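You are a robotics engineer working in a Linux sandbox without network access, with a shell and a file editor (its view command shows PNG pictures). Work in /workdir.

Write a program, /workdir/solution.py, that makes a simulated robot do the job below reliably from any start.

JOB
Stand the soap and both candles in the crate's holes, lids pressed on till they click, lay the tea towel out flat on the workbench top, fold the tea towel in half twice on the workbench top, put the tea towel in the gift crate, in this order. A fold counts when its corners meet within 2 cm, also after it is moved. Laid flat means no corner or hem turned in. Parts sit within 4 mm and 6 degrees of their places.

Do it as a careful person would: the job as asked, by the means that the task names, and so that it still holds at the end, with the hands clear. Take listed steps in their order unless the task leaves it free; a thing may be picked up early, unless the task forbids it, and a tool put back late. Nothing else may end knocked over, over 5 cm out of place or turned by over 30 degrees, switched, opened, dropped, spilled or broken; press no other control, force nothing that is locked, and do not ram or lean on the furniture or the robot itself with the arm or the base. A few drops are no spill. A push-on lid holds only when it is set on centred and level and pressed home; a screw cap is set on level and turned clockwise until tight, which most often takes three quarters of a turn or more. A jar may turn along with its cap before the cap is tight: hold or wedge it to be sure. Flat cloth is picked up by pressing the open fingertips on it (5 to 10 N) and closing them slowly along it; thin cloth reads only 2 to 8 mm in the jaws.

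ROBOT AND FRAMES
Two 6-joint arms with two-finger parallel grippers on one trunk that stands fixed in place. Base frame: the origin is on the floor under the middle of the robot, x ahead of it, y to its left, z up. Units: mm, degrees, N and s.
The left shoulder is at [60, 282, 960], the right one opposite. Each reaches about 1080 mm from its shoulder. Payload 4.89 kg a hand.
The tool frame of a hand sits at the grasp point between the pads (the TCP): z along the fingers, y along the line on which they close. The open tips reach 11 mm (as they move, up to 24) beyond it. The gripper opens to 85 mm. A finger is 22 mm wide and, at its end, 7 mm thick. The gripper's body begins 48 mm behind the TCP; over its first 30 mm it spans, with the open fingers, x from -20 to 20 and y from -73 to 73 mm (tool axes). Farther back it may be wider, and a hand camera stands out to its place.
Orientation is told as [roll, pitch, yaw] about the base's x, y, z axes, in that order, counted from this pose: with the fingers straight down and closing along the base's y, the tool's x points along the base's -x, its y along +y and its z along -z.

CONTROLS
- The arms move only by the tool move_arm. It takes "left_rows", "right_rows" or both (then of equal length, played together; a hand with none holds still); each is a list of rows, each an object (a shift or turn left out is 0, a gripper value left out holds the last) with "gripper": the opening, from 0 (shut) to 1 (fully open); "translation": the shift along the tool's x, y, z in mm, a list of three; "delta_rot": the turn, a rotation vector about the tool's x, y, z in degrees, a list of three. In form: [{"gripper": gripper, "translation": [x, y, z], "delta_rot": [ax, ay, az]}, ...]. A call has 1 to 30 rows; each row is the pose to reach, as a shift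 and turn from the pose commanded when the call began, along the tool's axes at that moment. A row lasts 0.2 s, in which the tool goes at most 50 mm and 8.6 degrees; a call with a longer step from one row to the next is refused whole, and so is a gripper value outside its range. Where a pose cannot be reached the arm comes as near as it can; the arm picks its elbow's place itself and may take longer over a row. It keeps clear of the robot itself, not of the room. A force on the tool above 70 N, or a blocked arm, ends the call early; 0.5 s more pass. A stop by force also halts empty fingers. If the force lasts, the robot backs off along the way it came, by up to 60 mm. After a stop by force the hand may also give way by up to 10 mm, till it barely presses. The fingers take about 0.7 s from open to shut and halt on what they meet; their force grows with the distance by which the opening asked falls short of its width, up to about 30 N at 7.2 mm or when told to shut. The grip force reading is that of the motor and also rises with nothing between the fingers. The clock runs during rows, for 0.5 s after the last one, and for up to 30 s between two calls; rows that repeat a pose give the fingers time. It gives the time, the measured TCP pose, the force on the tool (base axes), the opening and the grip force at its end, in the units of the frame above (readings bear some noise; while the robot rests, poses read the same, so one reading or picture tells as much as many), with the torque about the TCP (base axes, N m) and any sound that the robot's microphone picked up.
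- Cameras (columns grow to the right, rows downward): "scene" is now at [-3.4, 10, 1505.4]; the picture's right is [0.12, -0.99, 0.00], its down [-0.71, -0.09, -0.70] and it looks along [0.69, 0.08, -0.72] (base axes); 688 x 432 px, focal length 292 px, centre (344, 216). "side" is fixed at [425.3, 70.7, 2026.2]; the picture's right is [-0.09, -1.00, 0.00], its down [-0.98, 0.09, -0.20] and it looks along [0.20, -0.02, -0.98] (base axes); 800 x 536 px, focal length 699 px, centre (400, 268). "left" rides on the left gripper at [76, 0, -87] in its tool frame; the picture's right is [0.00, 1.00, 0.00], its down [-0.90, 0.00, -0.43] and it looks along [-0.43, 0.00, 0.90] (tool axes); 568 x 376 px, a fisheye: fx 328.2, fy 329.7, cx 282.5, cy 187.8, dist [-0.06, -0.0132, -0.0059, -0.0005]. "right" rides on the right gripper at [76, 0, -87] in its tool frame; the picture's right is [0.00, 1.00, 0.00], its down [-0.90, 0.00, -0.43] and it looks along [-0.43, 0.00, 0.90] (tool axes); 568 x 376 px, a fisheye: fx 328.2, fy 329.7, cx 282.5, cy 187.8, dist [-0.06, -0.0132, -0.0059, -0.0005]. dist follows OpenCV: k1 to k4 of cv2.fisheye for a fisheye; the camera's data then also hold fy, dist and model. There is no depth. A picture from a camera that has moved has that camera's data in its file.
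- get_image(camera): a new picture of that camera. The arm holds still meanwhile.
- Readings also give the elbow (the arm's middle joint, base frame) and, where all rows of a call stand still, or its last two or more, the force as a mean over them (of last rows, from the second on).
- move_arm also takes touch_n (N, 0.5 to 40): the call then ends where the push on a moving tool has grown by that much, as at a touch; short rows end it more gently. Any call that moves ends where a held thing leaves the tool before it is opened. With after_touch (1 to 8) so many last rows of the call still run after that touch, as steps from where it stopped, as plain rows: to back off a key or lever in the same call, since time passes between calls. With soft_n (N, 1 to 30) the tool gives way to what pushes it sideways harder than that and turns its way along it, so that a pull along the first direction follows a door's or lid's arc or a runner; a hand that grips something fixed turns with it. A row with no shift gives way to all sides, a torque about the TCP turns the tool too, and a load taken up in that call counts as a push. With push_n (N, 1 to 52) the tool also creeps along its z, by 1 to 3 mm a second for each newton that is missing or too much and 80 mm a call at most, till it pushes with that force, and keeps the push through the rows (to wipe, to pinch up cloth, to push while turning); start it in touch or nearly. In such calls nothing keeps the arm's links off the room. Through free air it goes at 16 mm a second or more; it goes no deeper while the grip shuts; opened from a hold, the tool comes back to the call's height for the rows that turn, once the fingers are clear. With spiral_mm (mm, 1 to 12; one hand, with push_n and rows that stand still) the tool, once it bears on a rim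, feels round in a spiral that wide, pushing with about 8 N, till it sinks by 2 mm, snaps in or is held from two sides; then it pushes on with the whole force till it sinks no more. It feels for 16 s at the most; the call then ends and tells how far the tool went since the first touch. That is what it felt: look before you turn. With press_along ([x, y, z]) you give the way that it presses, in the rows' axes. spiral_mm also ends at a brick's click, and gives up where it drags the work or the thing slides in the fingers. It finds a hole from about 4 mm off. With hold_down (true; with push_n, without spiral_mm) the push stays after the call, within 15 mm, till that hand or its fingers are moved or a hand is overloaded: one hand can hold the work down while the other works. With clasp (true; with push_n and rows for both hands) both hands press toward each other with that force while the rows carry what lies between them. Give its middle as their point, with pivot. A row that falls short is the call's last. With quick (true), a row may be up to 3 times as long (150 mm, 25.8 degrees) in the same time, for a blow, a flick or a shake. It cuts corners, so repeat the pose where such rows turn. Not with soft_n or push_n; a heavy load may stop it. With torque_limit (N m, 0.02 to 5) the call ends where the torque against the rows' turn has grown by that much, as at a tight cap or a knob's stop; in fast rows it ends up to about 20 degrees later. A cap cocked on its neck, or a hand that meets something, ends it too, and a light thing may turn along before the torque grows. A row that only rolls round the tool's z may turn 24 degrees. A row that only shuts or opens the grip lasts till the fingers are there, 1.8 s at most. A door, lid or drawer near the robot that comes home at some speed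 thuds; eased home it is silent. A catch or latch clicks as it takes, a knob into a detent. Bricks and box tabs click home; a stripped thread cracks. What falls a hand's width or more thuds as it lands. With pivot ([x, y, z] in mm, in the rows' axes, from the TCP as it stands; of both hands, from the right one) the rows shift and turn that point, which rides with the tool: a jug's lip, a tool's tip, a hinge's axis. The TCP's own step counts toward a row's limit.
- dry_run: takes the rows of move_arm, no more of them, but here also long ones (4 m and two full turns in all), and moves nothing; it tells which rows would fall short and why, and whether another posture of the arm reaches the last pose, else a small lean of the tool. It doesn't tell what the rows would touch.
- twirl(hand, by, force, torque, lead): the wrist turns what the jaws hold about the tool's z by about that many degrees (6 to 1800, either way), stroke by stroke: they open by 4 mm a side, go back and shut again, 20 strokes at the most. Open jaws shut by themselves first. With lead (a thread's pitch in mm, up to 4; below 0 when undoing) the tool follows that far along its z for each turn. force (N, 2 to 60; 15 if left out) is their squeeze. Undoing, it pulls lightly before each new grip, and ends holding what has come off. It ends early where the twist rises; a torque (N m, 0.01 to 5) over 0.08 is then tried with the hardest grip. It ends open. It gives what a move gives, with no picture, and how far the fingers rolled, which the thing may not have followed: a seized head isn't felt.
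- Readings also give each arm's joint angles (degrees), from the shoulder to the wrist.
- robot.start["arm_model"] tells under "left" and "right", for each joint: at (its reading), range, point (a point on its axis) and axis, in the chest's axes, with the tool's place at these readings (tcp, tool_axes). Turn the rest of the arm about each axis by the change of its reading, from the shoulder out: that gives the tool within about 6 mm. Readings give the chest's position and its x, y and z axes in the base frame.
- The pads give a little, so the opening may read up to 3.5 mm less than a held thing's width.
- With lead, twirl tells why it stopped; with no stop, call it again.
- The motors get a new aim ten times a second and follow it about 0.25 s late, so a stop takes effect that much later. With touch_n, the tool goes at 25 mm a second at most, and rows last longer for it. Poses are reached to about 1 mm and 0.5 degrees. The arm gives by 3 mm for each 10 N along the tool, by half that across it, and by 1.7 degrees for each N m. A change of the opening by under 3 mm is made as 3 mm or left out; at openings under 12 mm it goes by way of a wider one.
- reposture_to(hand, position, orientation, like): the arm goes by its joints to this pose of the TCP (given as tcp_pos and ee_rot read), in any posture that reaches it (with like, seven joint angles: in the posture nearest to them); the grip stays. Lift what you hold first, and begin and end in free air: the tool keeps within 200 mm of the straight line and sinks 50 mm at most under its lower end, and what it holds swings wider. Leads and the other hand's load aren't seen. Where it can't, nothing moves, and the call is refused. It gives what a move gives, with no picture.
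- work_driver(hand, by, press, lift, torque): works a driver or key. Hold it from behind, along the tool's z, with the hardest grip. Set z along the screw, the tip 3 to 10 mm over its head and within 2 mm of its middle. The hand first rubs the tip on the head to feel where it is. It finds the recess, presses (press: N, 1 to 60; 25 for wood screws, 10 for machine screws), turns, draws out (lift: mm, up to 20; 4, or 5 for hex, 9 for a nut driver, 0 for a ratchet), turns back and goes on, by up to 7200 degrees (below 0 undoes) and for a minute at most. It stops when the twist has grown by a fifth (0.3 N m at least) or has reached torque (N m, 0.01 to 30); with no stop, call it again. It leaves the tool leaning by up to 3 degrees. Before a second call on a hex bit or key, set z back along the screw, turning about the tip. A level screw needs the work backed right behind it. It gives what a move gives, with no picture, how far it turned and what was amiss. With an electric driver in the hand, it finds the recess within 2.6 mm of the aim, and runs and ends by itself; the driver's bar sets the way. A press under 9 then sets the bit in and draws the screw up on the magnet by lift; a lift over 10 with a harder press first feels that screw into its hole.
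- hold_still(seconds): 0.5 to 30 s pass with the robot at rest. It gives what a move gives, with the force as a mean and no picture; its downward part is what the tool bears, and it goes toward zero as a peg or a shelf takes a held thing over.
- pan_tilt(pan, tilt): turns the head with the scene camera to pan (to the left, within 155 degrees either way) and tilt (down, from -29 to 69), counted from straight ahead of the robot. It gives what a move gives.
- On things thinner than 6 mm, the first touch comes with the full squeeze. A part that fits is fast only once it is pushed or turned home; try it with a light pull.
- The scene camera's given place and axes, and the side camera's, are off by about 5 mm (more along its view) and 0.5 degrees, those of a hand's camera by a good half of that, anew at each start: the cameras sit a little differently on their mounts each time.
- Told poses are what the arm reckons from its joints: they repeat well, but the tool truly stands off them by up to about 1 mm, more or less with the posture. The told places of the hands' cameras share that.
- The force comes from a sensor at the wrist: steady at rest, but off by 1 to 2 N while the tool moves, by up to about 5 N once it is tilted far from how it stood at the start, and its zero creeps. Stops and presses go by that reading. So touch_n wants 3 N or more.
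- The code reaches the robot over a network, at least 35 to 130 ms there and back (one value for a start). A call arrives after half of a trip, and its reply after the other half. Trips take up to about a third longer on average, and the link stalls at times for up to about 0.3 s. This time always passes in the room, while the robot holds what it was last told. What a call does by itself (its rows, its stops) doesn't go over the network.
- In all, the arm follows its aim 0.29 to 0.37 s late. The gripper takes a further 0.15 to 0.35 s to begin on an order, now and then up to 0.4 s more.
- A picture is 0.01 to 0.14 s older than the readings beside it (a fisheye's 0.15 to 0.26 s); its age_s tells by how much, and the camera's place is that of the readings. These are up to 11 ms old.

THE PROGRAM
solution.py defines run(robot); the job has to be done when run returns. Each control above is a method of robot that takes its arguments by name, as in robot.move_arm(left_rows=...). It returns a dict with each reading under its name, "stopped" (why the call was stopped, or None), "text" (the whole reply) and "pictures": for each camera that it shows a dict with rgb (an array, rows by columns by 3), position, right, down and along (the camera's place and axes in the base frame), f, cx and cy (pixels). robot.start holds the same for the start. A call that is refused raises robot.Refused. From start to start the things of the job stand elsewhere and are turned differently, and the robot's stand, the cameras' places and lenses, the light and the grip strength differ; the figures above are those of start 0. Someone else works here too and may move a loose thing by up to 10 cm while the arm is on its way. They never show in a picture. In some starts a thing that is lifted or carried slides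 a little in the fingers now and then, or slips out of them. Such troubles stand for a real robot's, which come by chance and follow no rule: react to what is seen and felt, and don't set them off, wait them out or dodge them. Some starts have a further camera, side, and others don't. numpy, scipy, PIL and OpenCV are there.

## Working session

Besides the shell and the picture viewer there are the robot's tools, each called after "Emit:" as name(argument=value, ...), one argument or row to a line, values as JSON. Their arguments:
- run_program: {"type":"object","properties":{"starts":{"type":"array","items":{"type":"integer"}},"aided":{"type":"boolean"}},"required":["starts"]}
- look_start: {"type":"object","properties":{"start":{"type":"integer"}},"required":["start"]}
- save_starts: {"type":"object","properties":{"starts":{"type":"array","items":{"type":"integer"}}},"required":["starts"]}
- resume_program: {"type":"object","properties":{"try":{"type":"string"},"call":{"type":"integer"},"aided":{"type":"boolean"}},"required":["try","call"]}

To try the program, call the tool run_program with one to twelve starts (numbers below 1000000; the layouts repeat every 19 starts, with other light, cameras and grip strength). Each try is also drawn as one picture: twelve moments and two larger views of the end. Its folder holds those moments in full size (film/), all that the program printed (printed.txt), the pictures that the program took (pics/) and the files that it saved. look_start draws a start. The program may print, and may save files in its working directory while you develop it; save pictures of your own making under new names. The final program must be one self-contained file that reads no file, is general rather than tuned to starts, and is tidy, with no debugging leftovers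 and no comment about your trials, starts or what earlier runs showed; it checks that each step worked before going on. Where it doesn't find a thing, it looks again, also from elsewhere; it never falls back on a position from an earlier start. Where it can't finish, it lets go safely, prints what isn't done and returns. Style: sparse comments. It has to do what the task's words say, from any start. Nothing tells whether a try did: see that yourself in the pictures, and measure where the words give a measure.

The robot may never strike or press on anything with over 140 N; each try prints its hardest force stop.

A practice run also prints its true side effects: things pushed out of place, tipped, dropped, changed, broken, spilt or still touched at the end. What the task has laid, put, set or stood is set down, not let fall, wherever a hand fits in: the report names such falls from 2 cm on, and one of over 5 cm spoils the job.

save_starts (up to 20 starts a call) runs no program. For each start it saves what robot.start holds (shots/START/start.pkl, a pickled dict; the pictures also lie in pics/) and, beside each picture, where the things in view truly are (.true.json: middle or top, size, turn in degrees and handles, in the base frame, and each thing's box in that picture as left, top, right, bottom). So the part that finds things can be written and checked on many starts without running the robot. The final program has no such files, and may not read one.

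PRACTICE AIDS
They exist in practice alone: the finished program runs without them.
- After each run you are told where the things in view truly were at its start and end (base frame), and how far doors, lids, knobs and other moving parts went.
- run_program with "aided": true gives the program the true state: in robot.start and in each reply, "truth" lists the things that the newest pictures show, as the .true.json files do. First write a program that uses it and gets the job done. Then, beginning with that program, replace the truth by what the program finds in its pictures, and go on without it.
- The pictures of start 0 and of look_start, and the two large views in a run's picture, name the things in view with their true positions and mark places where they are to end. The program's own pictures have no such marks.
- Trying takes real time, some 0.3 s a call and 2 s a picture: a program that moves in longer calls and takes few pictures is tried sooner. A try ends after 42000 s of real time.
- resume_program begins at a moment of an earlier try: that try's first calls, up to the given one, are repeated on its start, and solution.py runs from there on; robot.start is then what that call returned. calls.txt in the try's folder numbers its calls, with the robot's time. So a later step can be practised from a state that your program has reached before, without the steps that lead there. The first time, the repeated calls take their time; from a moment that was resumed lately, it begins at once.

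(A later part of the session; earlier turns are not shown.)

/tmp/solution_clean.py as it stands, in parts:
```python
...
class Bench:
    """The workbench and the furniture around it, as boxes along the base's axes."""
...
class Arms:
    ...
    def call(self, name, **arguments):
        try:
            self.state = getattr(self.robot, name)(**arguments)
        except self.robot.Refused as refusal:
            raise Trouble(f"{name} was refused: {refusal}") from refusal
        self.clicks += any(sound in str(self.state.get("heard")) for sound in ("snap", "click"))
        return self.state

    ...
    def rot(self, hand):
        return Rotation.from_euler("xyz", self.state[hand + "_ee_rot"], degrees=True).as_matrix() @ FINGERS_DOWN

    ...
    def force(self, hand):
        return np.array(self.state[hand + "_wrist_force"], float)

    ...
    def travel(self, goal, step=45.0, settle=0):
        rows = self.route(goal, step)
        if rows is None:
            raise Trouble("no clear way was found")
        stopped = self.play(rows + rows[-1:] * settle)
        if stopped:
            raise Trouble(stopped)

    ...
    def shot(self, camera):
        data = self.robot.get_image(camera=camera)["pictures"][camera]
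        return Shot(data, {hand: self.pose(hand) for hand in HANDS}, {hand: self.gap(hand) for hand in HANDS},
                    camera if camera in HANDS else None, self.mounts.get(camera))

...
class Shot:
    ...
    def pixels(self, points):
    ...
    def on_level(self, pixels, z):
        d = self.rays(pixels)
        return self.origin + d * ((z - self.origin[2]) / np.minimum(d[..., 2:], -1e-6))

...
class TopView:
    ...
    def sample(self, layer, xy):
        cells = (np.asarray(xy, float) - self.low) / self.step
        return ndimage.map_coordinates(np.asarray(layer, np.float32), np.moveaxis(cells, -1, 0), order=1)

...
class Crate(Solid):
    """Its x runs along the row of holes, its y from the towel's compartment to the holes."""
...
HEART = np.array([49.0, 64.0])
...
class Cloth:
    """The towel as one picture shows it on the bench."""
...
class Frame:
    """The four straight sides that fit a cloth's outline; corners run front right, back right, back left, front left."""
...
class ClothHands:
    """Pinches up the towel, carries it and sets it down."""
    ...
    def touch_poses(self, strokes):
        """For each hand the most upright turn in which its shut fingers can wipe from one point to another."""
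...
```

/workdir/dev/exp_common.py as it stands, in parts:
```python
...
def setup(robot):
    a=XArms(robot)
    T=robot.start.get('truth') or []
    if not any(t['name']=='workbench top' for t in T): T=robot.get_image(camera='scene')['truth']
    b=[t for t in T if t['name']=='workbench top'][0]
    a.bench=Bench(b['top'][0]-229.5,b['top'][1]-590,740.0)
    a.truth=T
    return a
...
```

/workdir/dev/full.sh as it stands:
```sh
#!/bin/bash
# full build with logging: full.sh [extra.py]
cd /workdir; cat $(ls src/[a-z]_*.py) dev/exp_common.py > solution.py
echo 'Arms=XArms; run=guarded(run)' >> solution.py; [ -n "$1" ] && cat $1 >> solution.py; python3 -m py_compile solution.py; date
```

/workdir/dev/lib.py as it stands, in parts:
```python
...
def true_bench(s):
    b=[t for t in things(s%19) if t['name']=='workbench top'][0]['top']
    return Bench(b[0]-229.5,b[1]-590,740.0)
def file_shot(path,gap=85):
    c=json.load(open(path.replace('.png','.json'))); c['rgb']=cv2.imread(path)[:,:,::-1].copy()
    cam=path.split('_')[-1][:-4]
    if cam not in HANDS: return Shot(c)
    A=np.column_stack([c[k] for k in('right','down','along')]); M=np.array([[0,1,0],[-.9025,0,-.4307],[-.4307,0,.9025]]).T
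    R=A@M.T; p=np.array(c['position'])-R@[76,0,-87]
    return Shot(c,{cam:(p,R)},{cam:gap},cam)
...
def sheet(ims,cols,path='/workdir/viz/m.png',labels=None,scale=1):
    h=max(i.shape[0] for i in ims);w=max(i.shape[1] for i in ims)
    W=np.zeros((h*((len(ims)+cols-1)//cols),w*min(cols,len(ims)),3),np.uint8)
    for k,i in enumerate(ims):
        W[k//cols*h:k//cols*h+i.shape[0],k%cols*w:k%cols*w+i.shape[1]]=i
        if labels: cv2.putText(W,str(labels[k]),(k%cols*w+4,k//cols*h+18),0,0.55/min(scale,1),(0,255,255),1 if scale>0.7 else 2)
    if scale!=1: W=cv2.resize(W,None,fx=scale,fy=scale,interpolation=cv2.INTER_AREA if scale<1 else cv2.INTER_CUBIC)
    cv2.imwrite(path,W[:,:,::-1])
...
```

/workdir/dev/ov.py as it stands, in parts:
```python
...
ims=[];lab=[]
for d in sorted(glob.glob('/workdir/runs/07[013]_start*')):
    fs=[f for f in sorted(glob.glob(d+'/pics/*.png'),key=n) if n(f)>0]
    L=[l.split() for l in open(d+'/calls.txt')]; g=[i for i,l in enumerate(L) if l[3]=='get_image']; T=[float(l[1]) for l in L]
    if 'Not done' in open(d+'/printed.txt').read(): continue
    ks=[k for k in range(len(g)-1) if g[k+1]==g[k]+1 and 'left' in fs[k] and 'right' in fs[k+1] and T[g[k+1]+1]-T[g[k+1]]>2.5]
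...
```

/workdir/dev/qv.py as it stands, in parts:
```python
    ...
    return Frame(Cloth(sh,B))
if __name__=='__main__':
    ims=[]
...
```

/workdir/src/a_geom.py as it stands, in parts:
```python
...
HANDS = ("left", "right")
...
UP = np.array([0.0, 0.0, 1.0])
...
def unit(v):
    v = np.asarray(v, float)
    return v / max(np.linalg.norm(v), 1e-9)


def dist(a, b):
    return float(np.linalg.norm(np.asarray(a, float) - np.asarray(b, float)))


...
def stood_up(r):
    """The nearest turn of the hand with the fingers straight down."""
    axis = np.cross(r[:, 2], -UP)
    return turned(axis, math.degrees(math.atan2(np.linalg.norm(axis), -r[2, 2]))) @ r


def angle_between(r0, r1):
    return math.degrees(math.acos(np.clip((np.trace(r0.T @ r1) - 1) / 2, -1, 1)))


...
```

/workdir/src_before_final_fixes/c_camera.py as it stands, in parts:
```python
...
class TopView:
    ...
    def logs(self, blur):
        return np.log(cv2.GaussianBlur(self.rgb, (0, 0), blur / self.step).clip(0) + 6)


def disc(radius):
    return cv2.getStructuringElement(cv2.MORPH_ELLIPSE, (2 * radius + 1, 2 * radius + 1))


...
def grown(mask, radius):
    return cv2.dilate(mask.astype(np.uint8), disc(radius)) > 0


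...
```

View /workdir/viz/m.png

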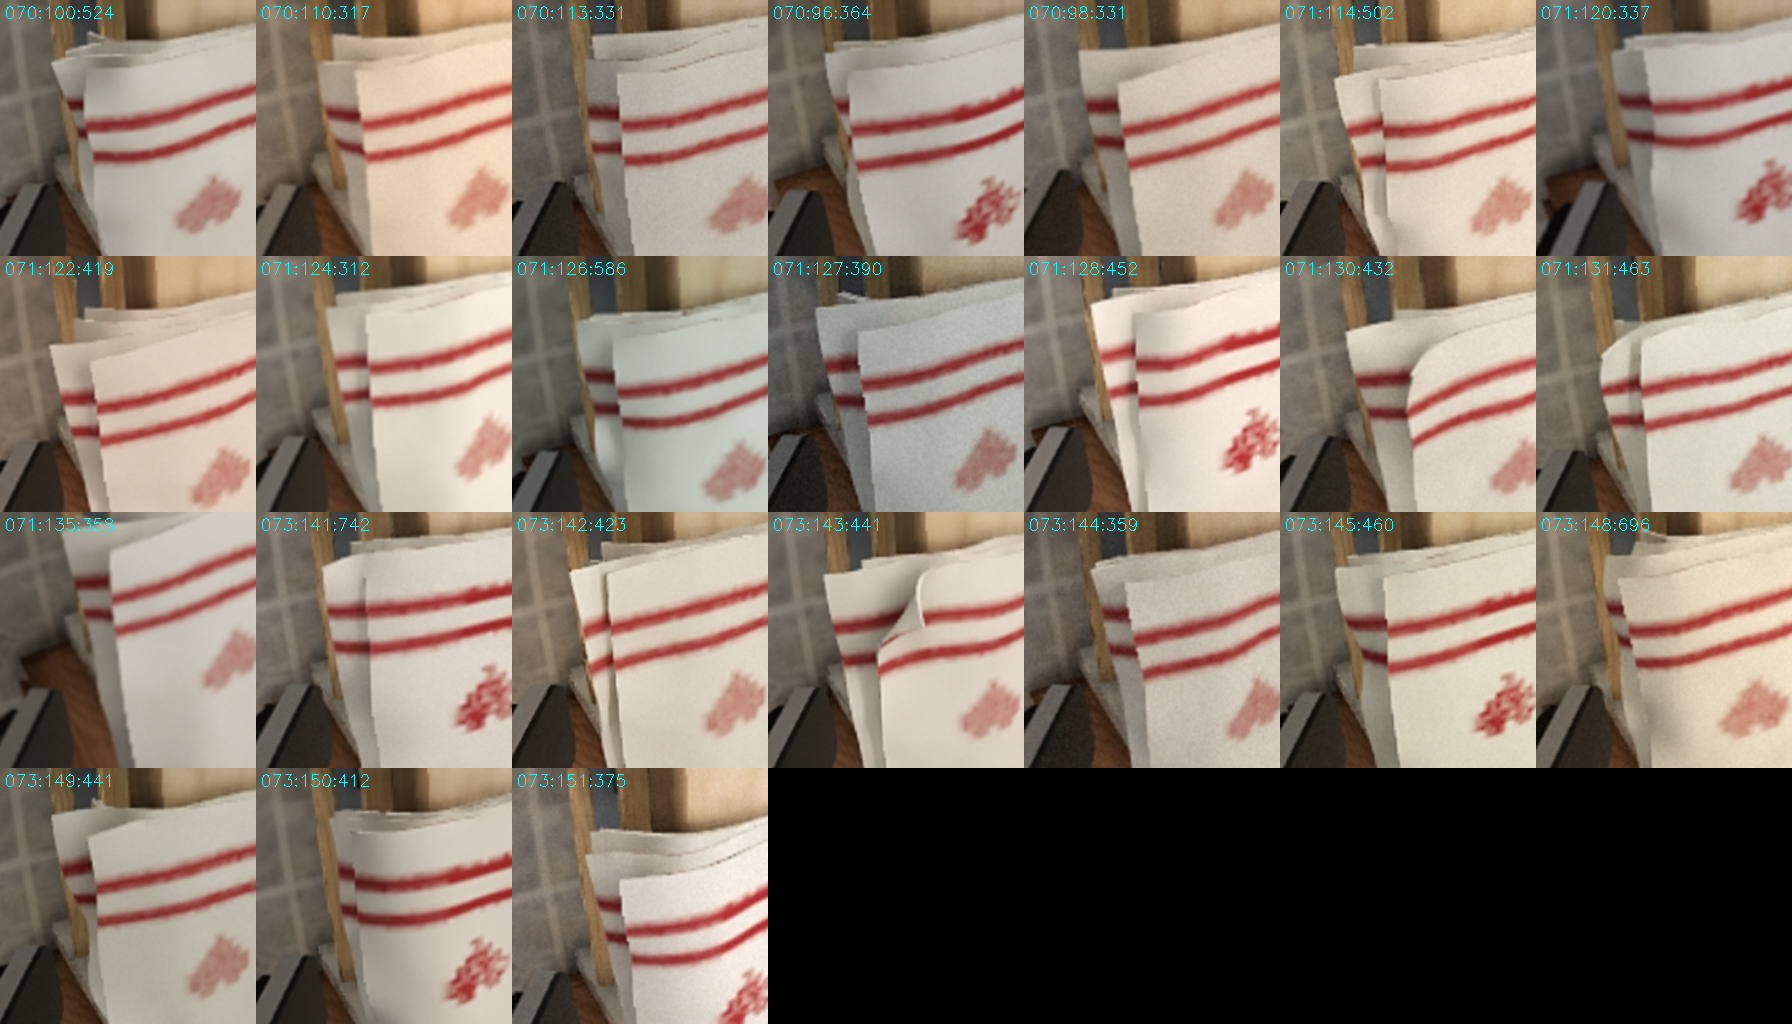

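```bash
cd /workdir; export PYTHONPATH=dev:$PYTHONPATH; cat > dev/pk.py <<'E'
from lib import *
import re
n=lambda f:int(f.split('/')[-1].split('_')[0])
def packed():
    for d in sorted(glob.glob('/workdir/runs/07[013]_start*')):
        if 'Not done' in open(d+'/printed.txt').read(): continue
        s=int(d.split('start')[1]); B=true_bench(s)
        fs=[f for f in sorted(glob.glob(d+'/pics/*left.png'),key=n)][::-1]
        for f in fs[:40]:
            im=cv2.imread(f)
            if im[300:,275:290].mean()<45: break
        sh=file_shot(f,0); mid=sh.on_level(np.array([282.,113.]),746)
        cl=Cloth(sh,Bench(B.front,mid[1]-200,Crate.FLOOR+6))
        if cl.found: yield s,f,sh,cl
def patch(cl,F,k,z,step=0.33):
    c=F.corners[k]; ax=[unit(F.corners[o]-c) for o in (k-1,k-3)]; L=[dist(F.corners[o],c) for o in (k-1,k-3)]
    if L[0]>L[1]: ax=ax[::-1]
    g=np.arange(-15,70,step); P=c+g[:,None,None]*ax[0]+g[None,:,None]*ax[1]
    uv=cl.view.shot.pixels(np.dstack([P,np.full(P.shape[:2],z)])).astype(np.float32)
    return cv2.remap(cl.view.shot.rgb,uv,None,cv2.INTER_CUBIC).clip(0,255).astype(np.uint8)
if __name__=='__main__':
    ims=[];lab=[]
    for s,f,sh,cl in packed():
        F=Frame(cl); ink=cv2.GaussianBlur(cl.red*cl.mask,(0,0),7)
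        def sc(k):
            c=F.corners[k]; ax=[unit(F.corners[o]-c) for o in (k-1,k-3)]; L=[dist(F.corners[o],c) for o in (k-1,k-3)]
            if L[0]>L[1]: ax=ax[::-1]
            return cl.view.sample(ink,c+HEART@ax)-cl.view.sample(ink,c+np.array([8,64])@ax)
        ims.append(patch(cl,F,max(range(4),key=sc),753)); lab.append('%d:%d'%(s,n(f)))
    sheet(ims,7,labels=lab)
E
python3 dev/pk.py
```

```text
Traceback (most recent call last):
  File "/workdir/dev/pk.py", line 29, in <module>
    ims.append(patch(cl,F,max(range(4),key=sc),753)); lab.append('%d:%d'%(s,n(f)))
                          ~~~^^^^^^^^^^^^^^^^^
  File "/workdir/dev/pk.py", line 28, in sc
    return cl.view.sample(ink,c+HEART@ax)-cl.view.sample(ink,c+np.array([8,64])@ax)
           ~~~~~~~~~~~~~~^^^^^^^^^^^^^^^^
  File "<string>", line 524, in sample
RuntimeError: input and output rank must be > 0
```

View /workdir/viz/m.png

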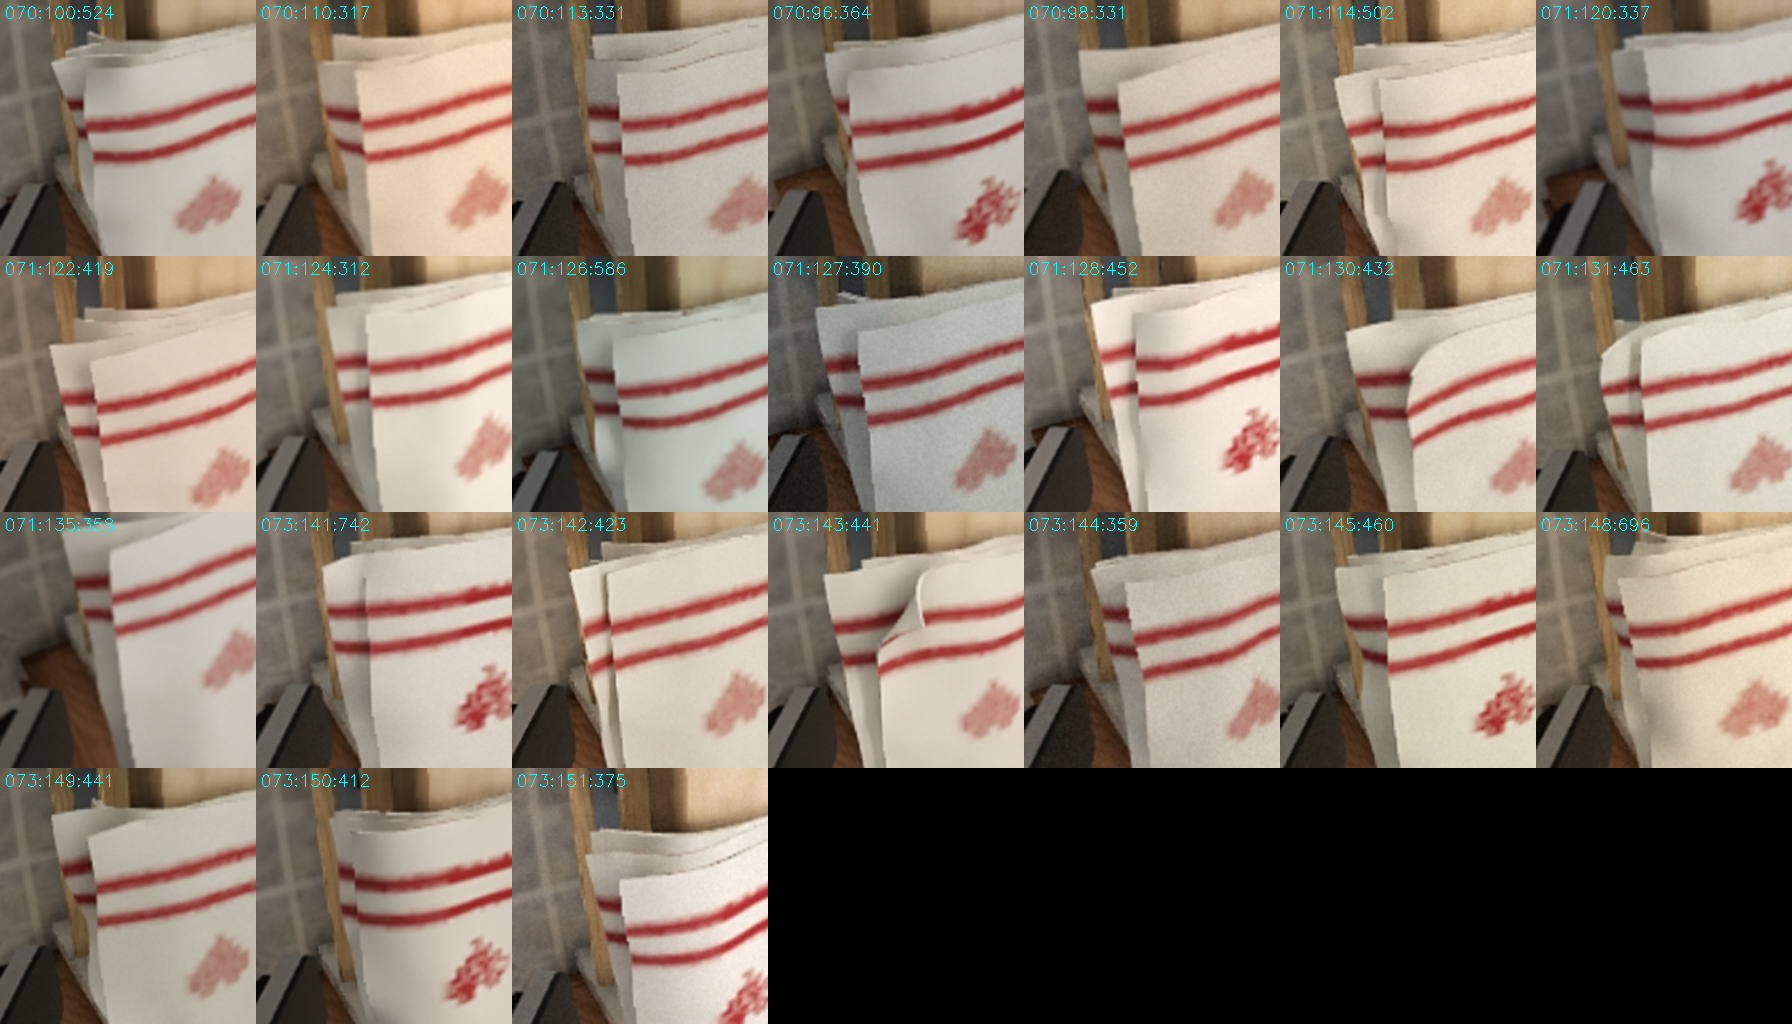

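```bash
cd /workdir; export PYTHONPATH=dev:$PYTHONPATH; sed -i 's/return cl.view.sample(ink,c+HEART@ax)-cl.view.sample(ink,c+np.array(\[8,64\])@ax)/return cl.view.sample(ink,np.array([c+HEART@ax,c+np.array([8,64])@ax]))@[1,-1]/' dev/pk.py; python3 dev/pk.py
```

```text
(no output)
```

View /workdir/viz/m.png

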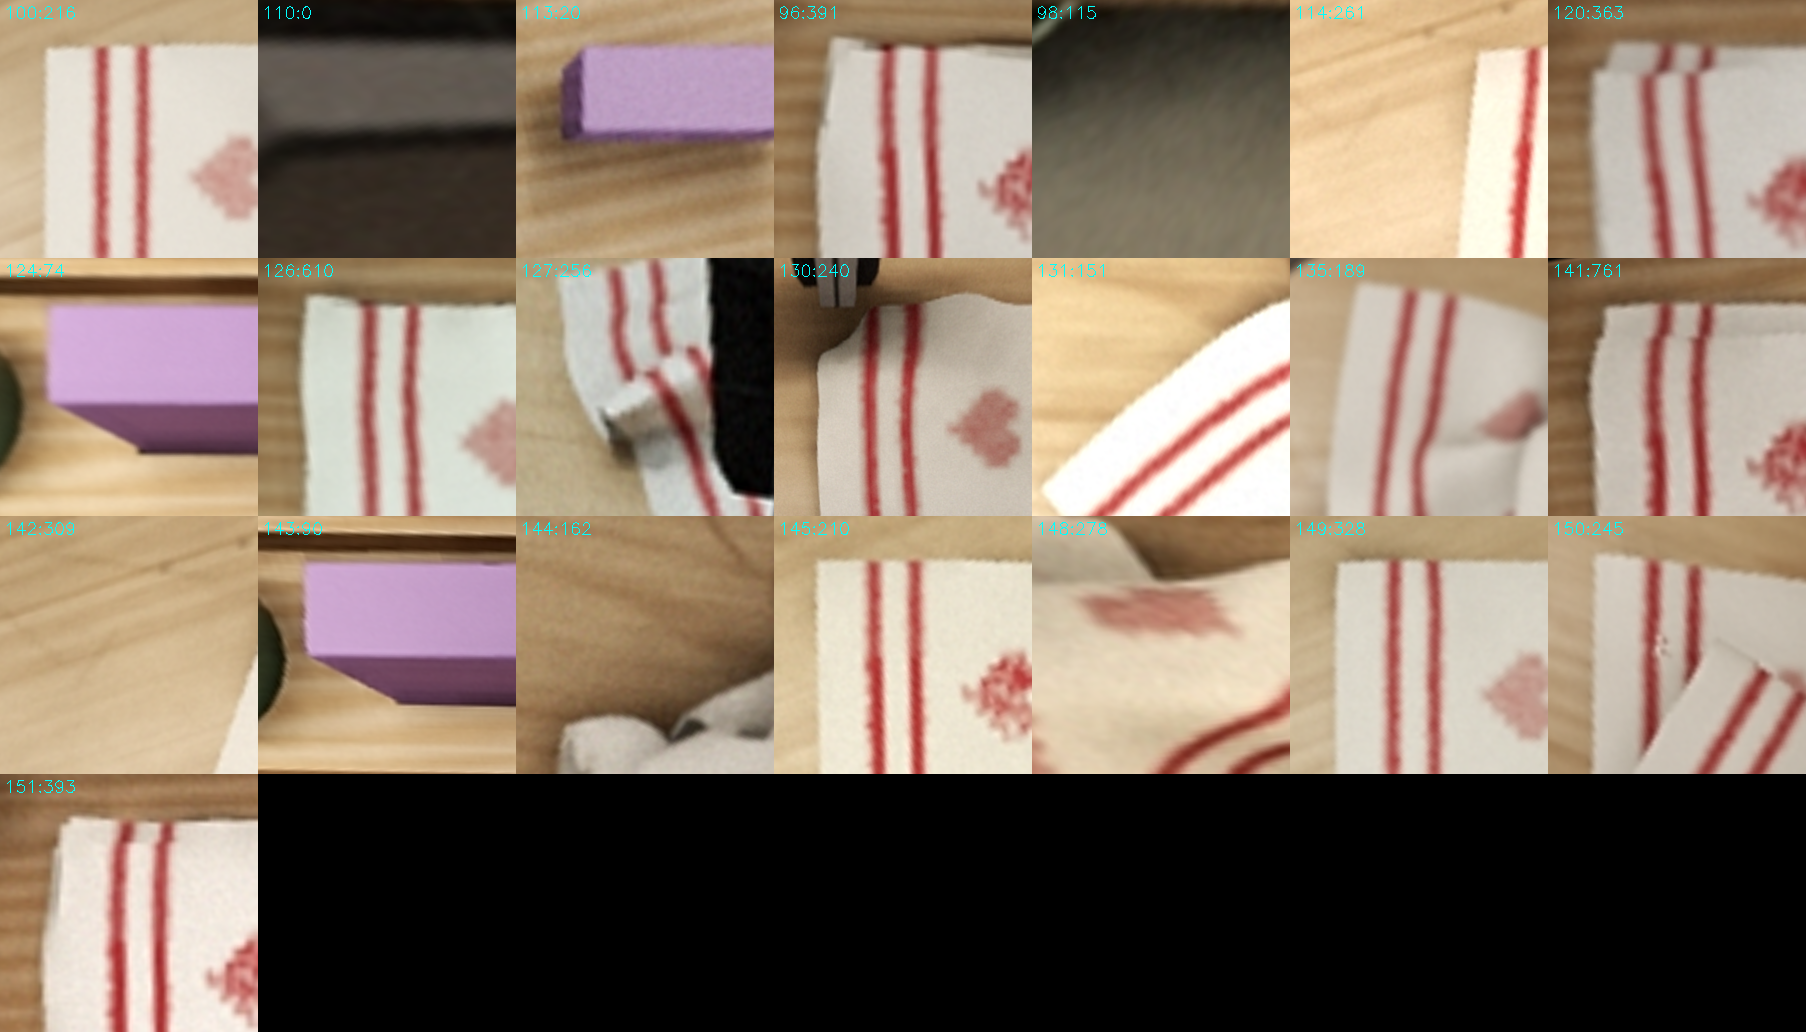

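```bash
cd /workdir; cat > /tmp/ear.py <<'E'
import glob,ast,numpy as np
def cs(l): return np.array(ast.literal_eval(l[l.index('[['):l.index(']]')+2]),float)
for d in sorted(glob.glob('/workdir/runs/07[01]_start*')):
    L=open(d+'/log.txt').read().splitlines(); seq=[]
    for l in L:
        w=l.split()
        if w[2]=='STATE' and seq: print(d[-3:],*seq); seq=[]
        if w[2]=='line' and not seq: seq=['L'+w[3]]; order=None
        if w[2]=='TW' and seq:
            c=cs(l)
            if order is None:
                # front-left, front-right, back-left, back-right
                f=sorted(range(4),key=lambda k:c[k,0]); order=sorted(f[:2],key=lambda k:-c[k,1])+sorted(f[2:],key=lambda k:-c[k,1])
            if w[3] in('survey','packed'):
                c=c[order]; t='%s(%d,%d|%d,%d z%d,%d,%d,%d)'%(w[3][0],*(c[0]-c[1])[:2],*(c[2]-c[3])[:2],*c[:,2])
                if len(seq)<9: seq.append(t)
            if w[3]=='down': seq.append('D')
    if seq: print(d[-3:],*seq)
E
python3 /tmp/ear.py | grep -E "D.*D" | cut -c1-200
```

```text
100 L-179 D s(2,0|14,-6 z7,9,1,16) s(0,0|14,-6 z-8,-7,1,16) D s(-16,-2|2,2 z7,9,1,9) s(16,0|-2,-2 z7,9,1,8) s(10,-2|14,0 z-7,-17,-26,-13) D
110 L-179 D s(-1,4|-1,2 z4,6,1,2) s(-1,6|0,2 z-11,-8,1,2) D s(-14,-2|-2,2 z7,3,1,3) s(15,0|2,-2 z7,3,1,3) s(8,0|4,0 z0,-14,-14,-12) D
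112 L-179 D s(-2,14|3,0 z1,2,1,1) s(6,14|3,2 z-19,-10,1,1) D s(-7,14|2,2 z18,12,1,1) s(-7,14|2,2 z18,12,1,1) p(-7,14|2,2 z18,12,1,1)
113 L-180 D s(2,2|2,6 z1,6,1,4) s(6,0|2,6 z-12,-7,1,4) D s(-12,0|2,6 z13,3,1,2) s(12,-2|-2,-6 z12,3,1,2) s(6,-2|0,-6 z3,-11,-13,-9) D
t96 L0 D s(-4,2|-4,0 z8,8,2,3) s(-4,4|-2,0 z8,8,2,3) s(-2,4|-4,0 z-10,-4,1,3) D s(-8,4|-2,2 z7,7,1,3) s(6,-6|2,0 z7,6,1,3) s(4,-6|4,0 z-6,-13,-13,-13) D
t98 L180 D s(-6,6|-7,-2 z1,5,1,1) s(-4,6|-7,-2 z-9,2,1,1) D s(-13,8|-7,-2 z8,4,1,2) s(13,-6|7,2 z8,4,1,1) s(7,-8|4,2 z5,-11,-13,-16) D
114 L179 D s(-6,-2|-4,0 z1,3,1,2) s(-3,-1|-4,0 z-12,-4,1,2) D s(-15,-2|-5,0 z8,7,1,3) s(14,-1|5,0 z8,6,1,3) s(12,0|3,0 z1,-9,-12,-13) D
120 L0 D s(-2,-2|-4,0 z1,5,1,4) s(-2,-2|-2,1 z-10,-4,1,4) D s(-10,-4|-4,1 z12,6,1,8) s(10,2|4,-1 z8,3,1,4) s(6,2|4,0 z0,-11,-10,-8) D
122 L180 D s(-8,4|-6,-4 z1,5,1,1) s(-2,4|-6,-4 z-10,3,1,1) D s(-12,2|-6,-4 z10,3,1,1) s(14,-4|6,4 z10,3,1,1) s(10,-2|4,2 z4,-9,-14,-16) D
124 L0 D s(0,2|4,0 z1,4,1,1) s(2,2|2,2 z-11,-4,1,1) D s(-12,2|2,2 z9,3,1,2) s(12,-2|0,-2 z9,3,1,2) s(8,-2|0,0 z1,-10,-13,-11) D
125 L0 D s(4,4|1,4 z1,2,3,4) s(3,4|2,6 z-9,-9,3,4) D s(-16,0|2,4 z7,4,1,2) s(-16,0|2,4 z7,4,1,2) p(-16,0|2,4 z7,4,1,2)
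126 L1 D s(4,2|3,4 z1,2,1,1) s(7,4|3,4 z-13,-10,1,1) D s(-14,2|3,4 z18,5,1,1) s(-14,2|3,4 z18,5,1,1) p(-14,2|3,4 z18,5,1,1)
126 L1 D s(0,6|4,0 z6,8,5,16) s(1,6|4,0 z-4,2,5,17) D s(-15,4|2,2 z9,5,4,5) s(15,-4|-1,-2 z9,4,3,5) s(8,-4|0,-4 z-1,-12,-13,-8) D
127 L0 D s(-2,4|-2,0 z1,3,1,2) s(2,4|-2,0 z-12,-5,1,2) D s(-14,6|-2,0 z8,5,1,2) s(14,-4|2,0 z8,4,1,2) s(10,-6|2,0 z1,-11,-18,-17) D
128 L-1 D s(-4,4|-4,2 z2,3,2,3) s(-4,4|-4,1 z-11,-7,2,3) D s(-14,5|-4,1 z7,10,1,2) s(14,-5|4,-1 z7,9,1,3) s(14,-5|4,-1 z0,-3,-11,-12) D
130 L-179 D s(1,5|0,3 z1,2,1,2) s(13,7|1,3 z-18,-11,1,2) D s(-20,8|0,3 z18,6,1,2) s(19,-10|0,-3 z18,5,1,3) s(14,-9|3,-3 z14,-9,-11,-6) D
131 L179 D s(-6,-2|-2,3 z1,3,1,2) s(-4,-3|-2,2 z-10,-4,1,2) D s(-10,-3|-6,1 z10,16,1,2) s(10,3|6,-1 z10,15,1,2) s(12,3|2,-1 z7,5,-10,-12) D
135 L-180 D s(-8,6|-12,-6 z1,5,1,1) s(-4,4|-12,-4 z-11,1,1,1) D s(-14,2|-16,-6 z8,4,1,1) s(12,-4|14,4 z8,4,1,1) s(10,-4|10,4 z6,-10,-11,-17) D
```

```bash
cd /workdir; export PYTHONPATH=dev:$PYTHONPATH; sed -i 's/if im\[300:,275:290\].mean()<45: break/if max(im[270:330,252:260].mean(),im[270:330,305:313].mean())<60: break/' dev/pk.py; python3 dev/pk.py; grep -n "mounts" -B12 -A6 src/e_parts.py | head -70
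```

```text
59-    def calibrate(self):
60-        arms = self.arms
61-        for turn in (0, 25, -25):
62-            self.park("left")
63-            shots = [arms.look("right", at(self.crate.xy, Crate.INSERT), 340, 60 + turn / 2)]
64-            self.park("right")
65-            for yaw in (-100, 100, 0):
66-                shots.append(arms.look("left", at(self.crate.xy, Crate.INSERT), 320, yaw + turn, 15))
67-            shots = [shot for shot in shots if shot]
68-            self.crate = find_crate(shots[-1], arms.bench) or self.crate
69-            found = calibrate(shots, self.crate)
70-            if found:
71:                arms.mounts, self.crate = found
72-                return
73-        raise Trouble("the cameras could not be made to agree on the crate")
74-
75-    def see_crate(self, shot):
76-        crate = copy.copy(self.crate)
77-        if crate.snap(shot) < 150:
```

View /workdir/viz/m.png

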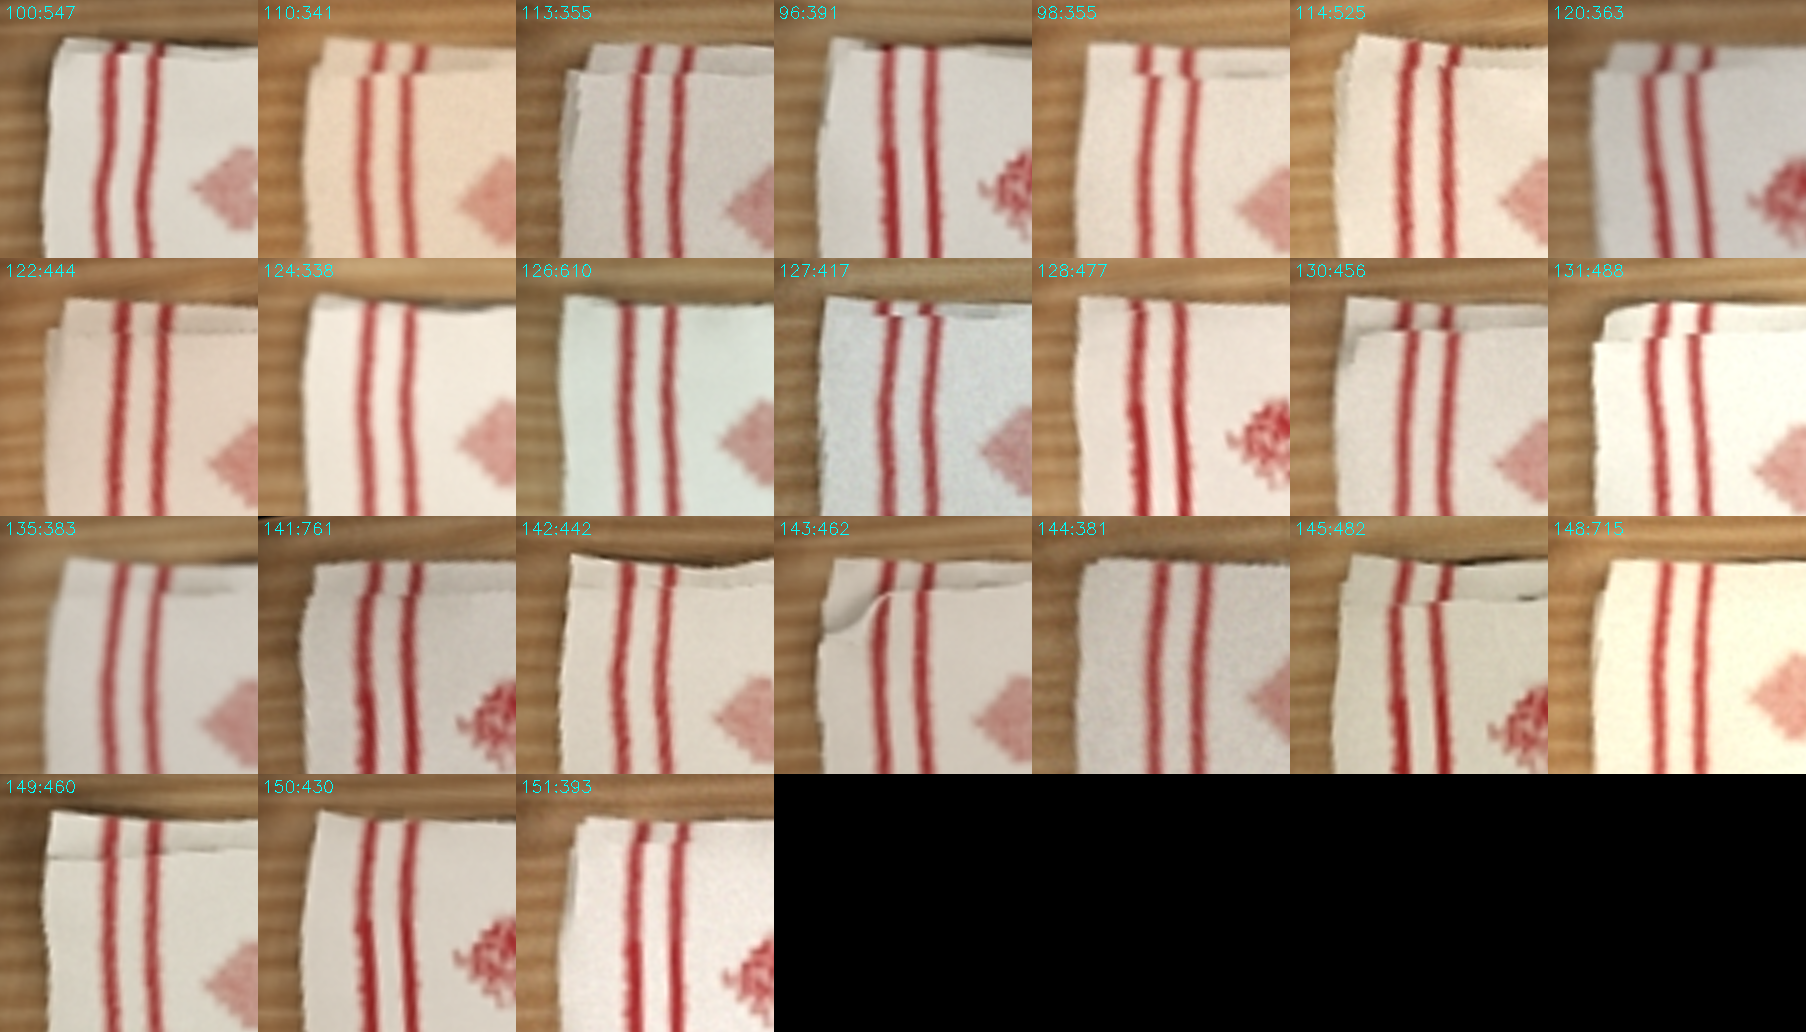

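```bash
cd /workdir; export PYTHONPATH=dev:$PYTHONPATH; cat src/c_camera.py | sed -n 1,125p; cat > dev/st2.py <<'E'
from pk import *
Z={100:13,110:12,113:15,96:12,98:13,114:14,120:12,122:14,124:15,126:14,127:14,128:13,130:22,131:21,135:13,141:16,142:15,143:23,144:22,145:13,148:9,149:28,150:12,151:12}
for s,f,sh,cl in packed():
    fs=sorted(glob.glob(os.path.dirname(f)+'/*left.png'),key=n); f0=fs[fs.index(f)-1]; s0=file_shot(f0,85)
    F=Frame(cl); ink=cv2.GaussianBlur(cl.red*cl.mask,(0,0),7)
    def axs(k):
        c=F.corners[k]; return c,np.array([unit(F.corners[o]-c) for o in sorted((k-1,k-3),key=lambda o:dist(F.corners[o],c))])
    def sc(k):
        c,ax=axs(k); return cl.view.sample(ink,np.array([c+HEART@ax,c+np.array([8,64])@ax]))@[1,-1]
    c,ax=axs(max(range(4),key=sc))
    P=c+np.arange(-6,22,.5)[:,None,None]*ax[0]+np.arange(-6,42,.5)[None,:,None]*ax[1]
    P=np.dstack([P,np.full(P.shape[:2],cl.view.z)])
    def col(shot,P):
        l=np.log(cv2.remap(shot.rgb,shot.pixels(P).astype(np.float32),None,cv2.INTER_LINEAR)+6.); return l[...,2].ravel()
    a=col(sh,P); zs=np.arange(735,785.)
    cc=[np.corrcoef(a,col(s0,P+(sh.origin-P)*(z-cl.view.z)/(sh.origin[2]-cl.view.z)))[0,1] for z in zs]
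    light=cl.view.logs(1.3)[...,0]
    dark=cv2.morphologyEx(light,cv2.MORPH_BLACKHAT,disc(6))*~(grown(cl.red>0.1,3)|grown(~cl.mask,3))
    G=c+np.arange(8,50,1.)[:,None,None]*ax[0]+np.arange(2,16,1.)[None,:,None]*ax[1]
    D=np.sort(cl.view.sample(dark,G).ravel())
    print(s,Z[s],'z',zs[np.argmax(cc)]-740,'cc %.2f'%max(cc),(s0.origin-sh.origin).round(),'dark %.3f'%D[-12:].mean())
E
python3 dev/st2.py
```

```text
# ---------------------------------------------------------------- pictures

class Shot:
    """A picture with its camera, and what of the robot stands in its way."""

    def __init__(self, data, poses=None, gaps=None, hand=None, mount=None):
        self.rgb = np.ascontiguousarray(data["rgb"][..., :3])
        self.origin = np.array(data["position"], float)
        self.axes = np.column_stack([unit(data[k]) for k in ("right", "down", "along")])
        self.focal = np.array([data["f"], data.get("fy", data["f"])], float)
        self.centre = np.array([data["cx"], data["cy"]], float)
        self.lens = np.array(data["dist"], float) if data.get("model") == "fisheye" else None
        self.poses, self.gaps, self.hand = poses or {}, gaps or {}, hand
        self.told = self.origin, self.axes
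        self._clear = self._layers = None
        if mount is not None:
            self.remount(mount)

    def remount(self, mount):
        """Corrects the camera's place by a shift (mm) and a turn (degrees) in its own axes."""
        origin, axes = self.told
        self.origin = origin + axes @ mount[:3]
        self.axes = axes @ Rotation.from_rotvec(mount[3:], degrees=True).as_matrix()

    def bent(self, angle):
        a2 = angle ** 2
        return 1 + a2 * (self.lens[0] + a2 * (self.lens[1] + a2 * (self.lens[2] + a2 * self.lens[3])))

    def pixels(self, points):
        d = (np.asarray(points, float) - self.origin) @ self.axes
        if self.lens is None:
            scale = 1 / np.maximum(d[..., 2], 1e-3)
        else:
            off = np.hypot(d[..., 0], d[..., 1]) + 1e-9
            angle = np.arctan2(off, d[..., 2])
            held = np.minimum(angle, 1.25)
            scale = (held * self.bent(held) + angle - held) / off
        return self.centre + self.focal * d[..., :2] * scale[..., None]

    def rays(self, pixels):
        q = (np.asarray(pixels, float) - self.centre) / self.focal
        if self.lens is None:
            d = np.concatenate([q, np.ones_like(q[..., :1])], -1)
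        else:
            off = np.linalg.norm(q, axis=-1, keepdims=True) + 1e-9
            angle = off
            for _ in range(8):
                angle = np.minimum(off / self.bent(angle), 1.3)
            d = np.concatenate([q / off * np.sin(angle), np.cos(angle)], -1)
        return d / np.linalg.norm(d, axis=-1, keepdims=True) @ self.axes.T

    def on_level(self, pixels, z):
        d = self.rays(pixels)
        return self.origin + d * ((z - self.origin[2]) / np.minimum(d[..., 2:], -1e-6))

    def layers(self):
        """Brightness, and how far each pixel leans from the wood's colour to that of each kind of part."""
        if self._layers is None:
            r, g, b = np.moveaxis(np.log(cv2.GaussianBlur(self.rgb.astype(np.float32), (0, 0), 0.7) + 8), -1, 0)
            wood = self.clear() & (g > np.median(g)) & (g - b > np.percentile(g - b, 50))
            red, yellow = (v - np.median(v[wood]) for v in (r - g, g - b))
            off_wood = red - yellow * np.where(yellow > 0, 0.85, 0.55)
            lit = g > np.median(g[wood]) - 2.0
            self._layers = {"light": (r + g) / 2,
                            "candle": np.clip(-off_wood / 0.17, 0, 1) * (lit & (yellow < 0.3)),
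                            "soap": np.clip(-yellow / 0.5, 0, 1) * lit,
                            "lid": np.clip(off_wood / 0.12, 0, 1) * (lit & ~grown(yellow < -0.33, 3))}
        return self._layers

    def hide(self, points):
        outline = cv2.convexHull(np.clip(self.pixels(points), -4000, 4000).astype(np.int32))
        self._clear = self.clear() & (cv2.fillConvexPoly(np.zeros(self.rgb.shape[:2], np.uint8), outline, 1) == 0)

    def clear(self):
        """Mask of the pixels that the robot does not hide."""
        if self._clear is not None:
            return self._clear
        h, w = self.rgb.shape[:2]
        hidden = np.zeros((h, w), np.uint8)
        for hand, (p, r) in self.poses.items():
            if hand == self.hand:
                continue
            balls = np.column_stack(arm_posture(hand, p, r)[:2])
            reach = self.gaps[hand] / 2 + 5
            tips = [[*(p + s * reach * r[:, 1] + t * r[:, 2]), 14] for s in (-1, 1) for t in (-35, -20, -5, 10)]
            for *c, radius in np.vstack([balls, tips]):
                away = c - self.origin
                if away @ self.axes[:, 2] < 0.2 * np.linalg.norm(away):
                    continue
                u = unit(np.cross(away, [0.6, 0.0, 0.8]))
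                t = np.linspace(0, 2 * np.pi, 16)[:, None]
                ring = c + 1.12 * radius * (np.cos(t) * u + np.sin(t) * np.cross(unit(away), u))
                cv2.fillConvexPoly(hidden, np.clip(self.pixels(ring), -4000, 4000).astype(np.int32), 1)
        if self.hand:
            p, r = self.poses[self.hand]
            gap = self.gaps[self.hand]
            grid = np.dstack(np.meshgrid(np.arange(w), np.arange(h)))
            d, o = self.rays(grid) @ r, (self.origin - p) @ r
            for x in (13.0, 0.0, -13.0):
                t = (x - o[0]) / np.minimum(d[..., 0], -1e-6)
                y, back = abs(o[1] + t * d[..., 1]), tip_reach(gap) + 4 - (o[2] + t * d[..., 2])
                outer = gap / 2 + 12 + np.clip(back - 28, 0, 22) * 0.9
                hidden[(back > 0) & (y < outer) & ((y > gap / 2 - 3.5) | (back > 62))] = 1
            hidden[d @ r.T @ self.axes[:, 2] < 0.52] = 1
        self._clear = hidden == 0
        return self._clear


class TopView:
    """A picture redrawn from straight above on the level z; rows run along x, columns along y."""

    def __init__(self, shot, low, high, z, step=1.0):
        self.shot, self.low, self.z, self.step = shot, np.array(low, float), z, step
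        self.x, self.y = np.meshgrid(np.arange(low[0], high[0], step), np.arange(low[1], high[1], step),
                                     indexing="ij")
        uv = shot.pixels(np.dstack([self.x, self.y, np.full_like(self.x, z)])).astype(np.float32)
        self.rgb = cv2.remap(shot.rgb, uv, None, cv2.INTER_CUBIC).astype(np.float32)
        self.seen = cv2.remap(shot.clear().astype(np.uint8) * 255, uv, None, cv2.INTER_LINEAR) > 250

    def place(self, cells):
        return self.low + self.step * np.asarray(cells, float)

    def sample(self, layer, xy):
        cells = (np.asarray(xy, float) - self.low) / self.step
        return ndimage.map_coordinates(np.asarray(layer, np.float32), np.moveaxis(cells, -1, 0), order=1)
100 13 z -5.0 cc 1.00 [0. 0. 0.] dark 0.004
110 12 z -5.0 cc 1.00 [ 0. -0.  0.] dark 0.009
113 15 z -5.0 cc 1.00 [0. 0. 0.] dark 0.015
96 12 z -5.0 cc 1.00 [0. 0. 0.] dark 0.005
98 13 z -5.0 cc 1.00 [ 0. -0.  0.] dark 0.013
114 14 z -5.0 cc 1.00 [0. 0. 0.] dark 0.017
120 12 z -5.0 cc 1.00 [0. 0. 0.] dark 0.007
122 14 z -5.0 cc 1.00 [0. 0. 0.] dark 0.022
124 15 z -5.0 cc 1.00 [0. 0. 0.] dark 0.003
126 14 z -5.0 cc 1.00 [ 0.  0. -0.] dark 0.009
127 14 z -4.0 cc 1.00 [ 0. -0.  0.] dark 0.013
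128 13 z -5.0 cc 1.00 [-0.  0.  0.] dark 0.009
130 22 z -5.0 cc 1.00 [0. 0. 0.] dark 0.115
131 21 z -5.0 cc 1.00 [0. 0. 0.] dark 0.026
135 13 z -5.0 cc 1.00 [0. 0. 0.] dark 0.020
141 16 z 16.0 cc 0.96 [-35.  52.  -7.] dark 0.021
142 15 z 13.0 cc 0.97 [ 17.  62. -20.] dark 0.030
143 23 z 18.0 cc 0.97 [ 19.   0. -14.] dark 0.178
144 22 z 23.0 cc 0.96 [-35.  53.  -7.] dark 0.014
145 13 z 16.0 cc 0.95 [10. -1.  3.] dark 0.010
148 9 z 21.0 cc 0.99 [ 18.  -3. -15.] dark 0.005
149 28 z 23.0 cc 0.99 [ 20.  -1. -14.] dark 0.075
150 12 z 12.0 cc 0.99 [ 18.  62. -20.] dark 0.007
151 12 z 18.0 cc 0.99 [-38.  -1. -19.] dark 0.012
```

```bash
cd /workdir; cp -r src src_073; cat > /tmp/e1.py <<'E'
def run(robot):
    a=setup(robot); B=a.bench; H=ClothHands(a,None)
    push=lambda h: round(float(-a.force(h)@a.rot(h)[:,2]),1)
    st={'left':(np.array([B.front+210,B.right+560]),np.array([B.front+322,B.right+564])),'right':(np.array([B.front+200,B.right+130]),np.array([B.front+322,B.right+126]))}
    above,start,end,away=H.touch_poses(st)
    up=lambda s:{h:(p+25*UP,r,g) for h,(p,r,g) in s.items()}
    out=[[push(h) for h in HANDS]]
    a.travel(up(above),settle=2); out.append([push(h) for h in HANDS])
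    a.call('hold_still',seconds=0.6); out.append([push(h) for h in HANDS])
    print('tilt',[round(angle_between(a.rot(h),stood_up(a.rot(h)))) for h in HANDS],'push',out,a.force('right').round(1).tolist())
E
bash dev/full.sh /tmp/e1.py
```

```text
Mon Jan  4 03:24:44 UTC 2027
```

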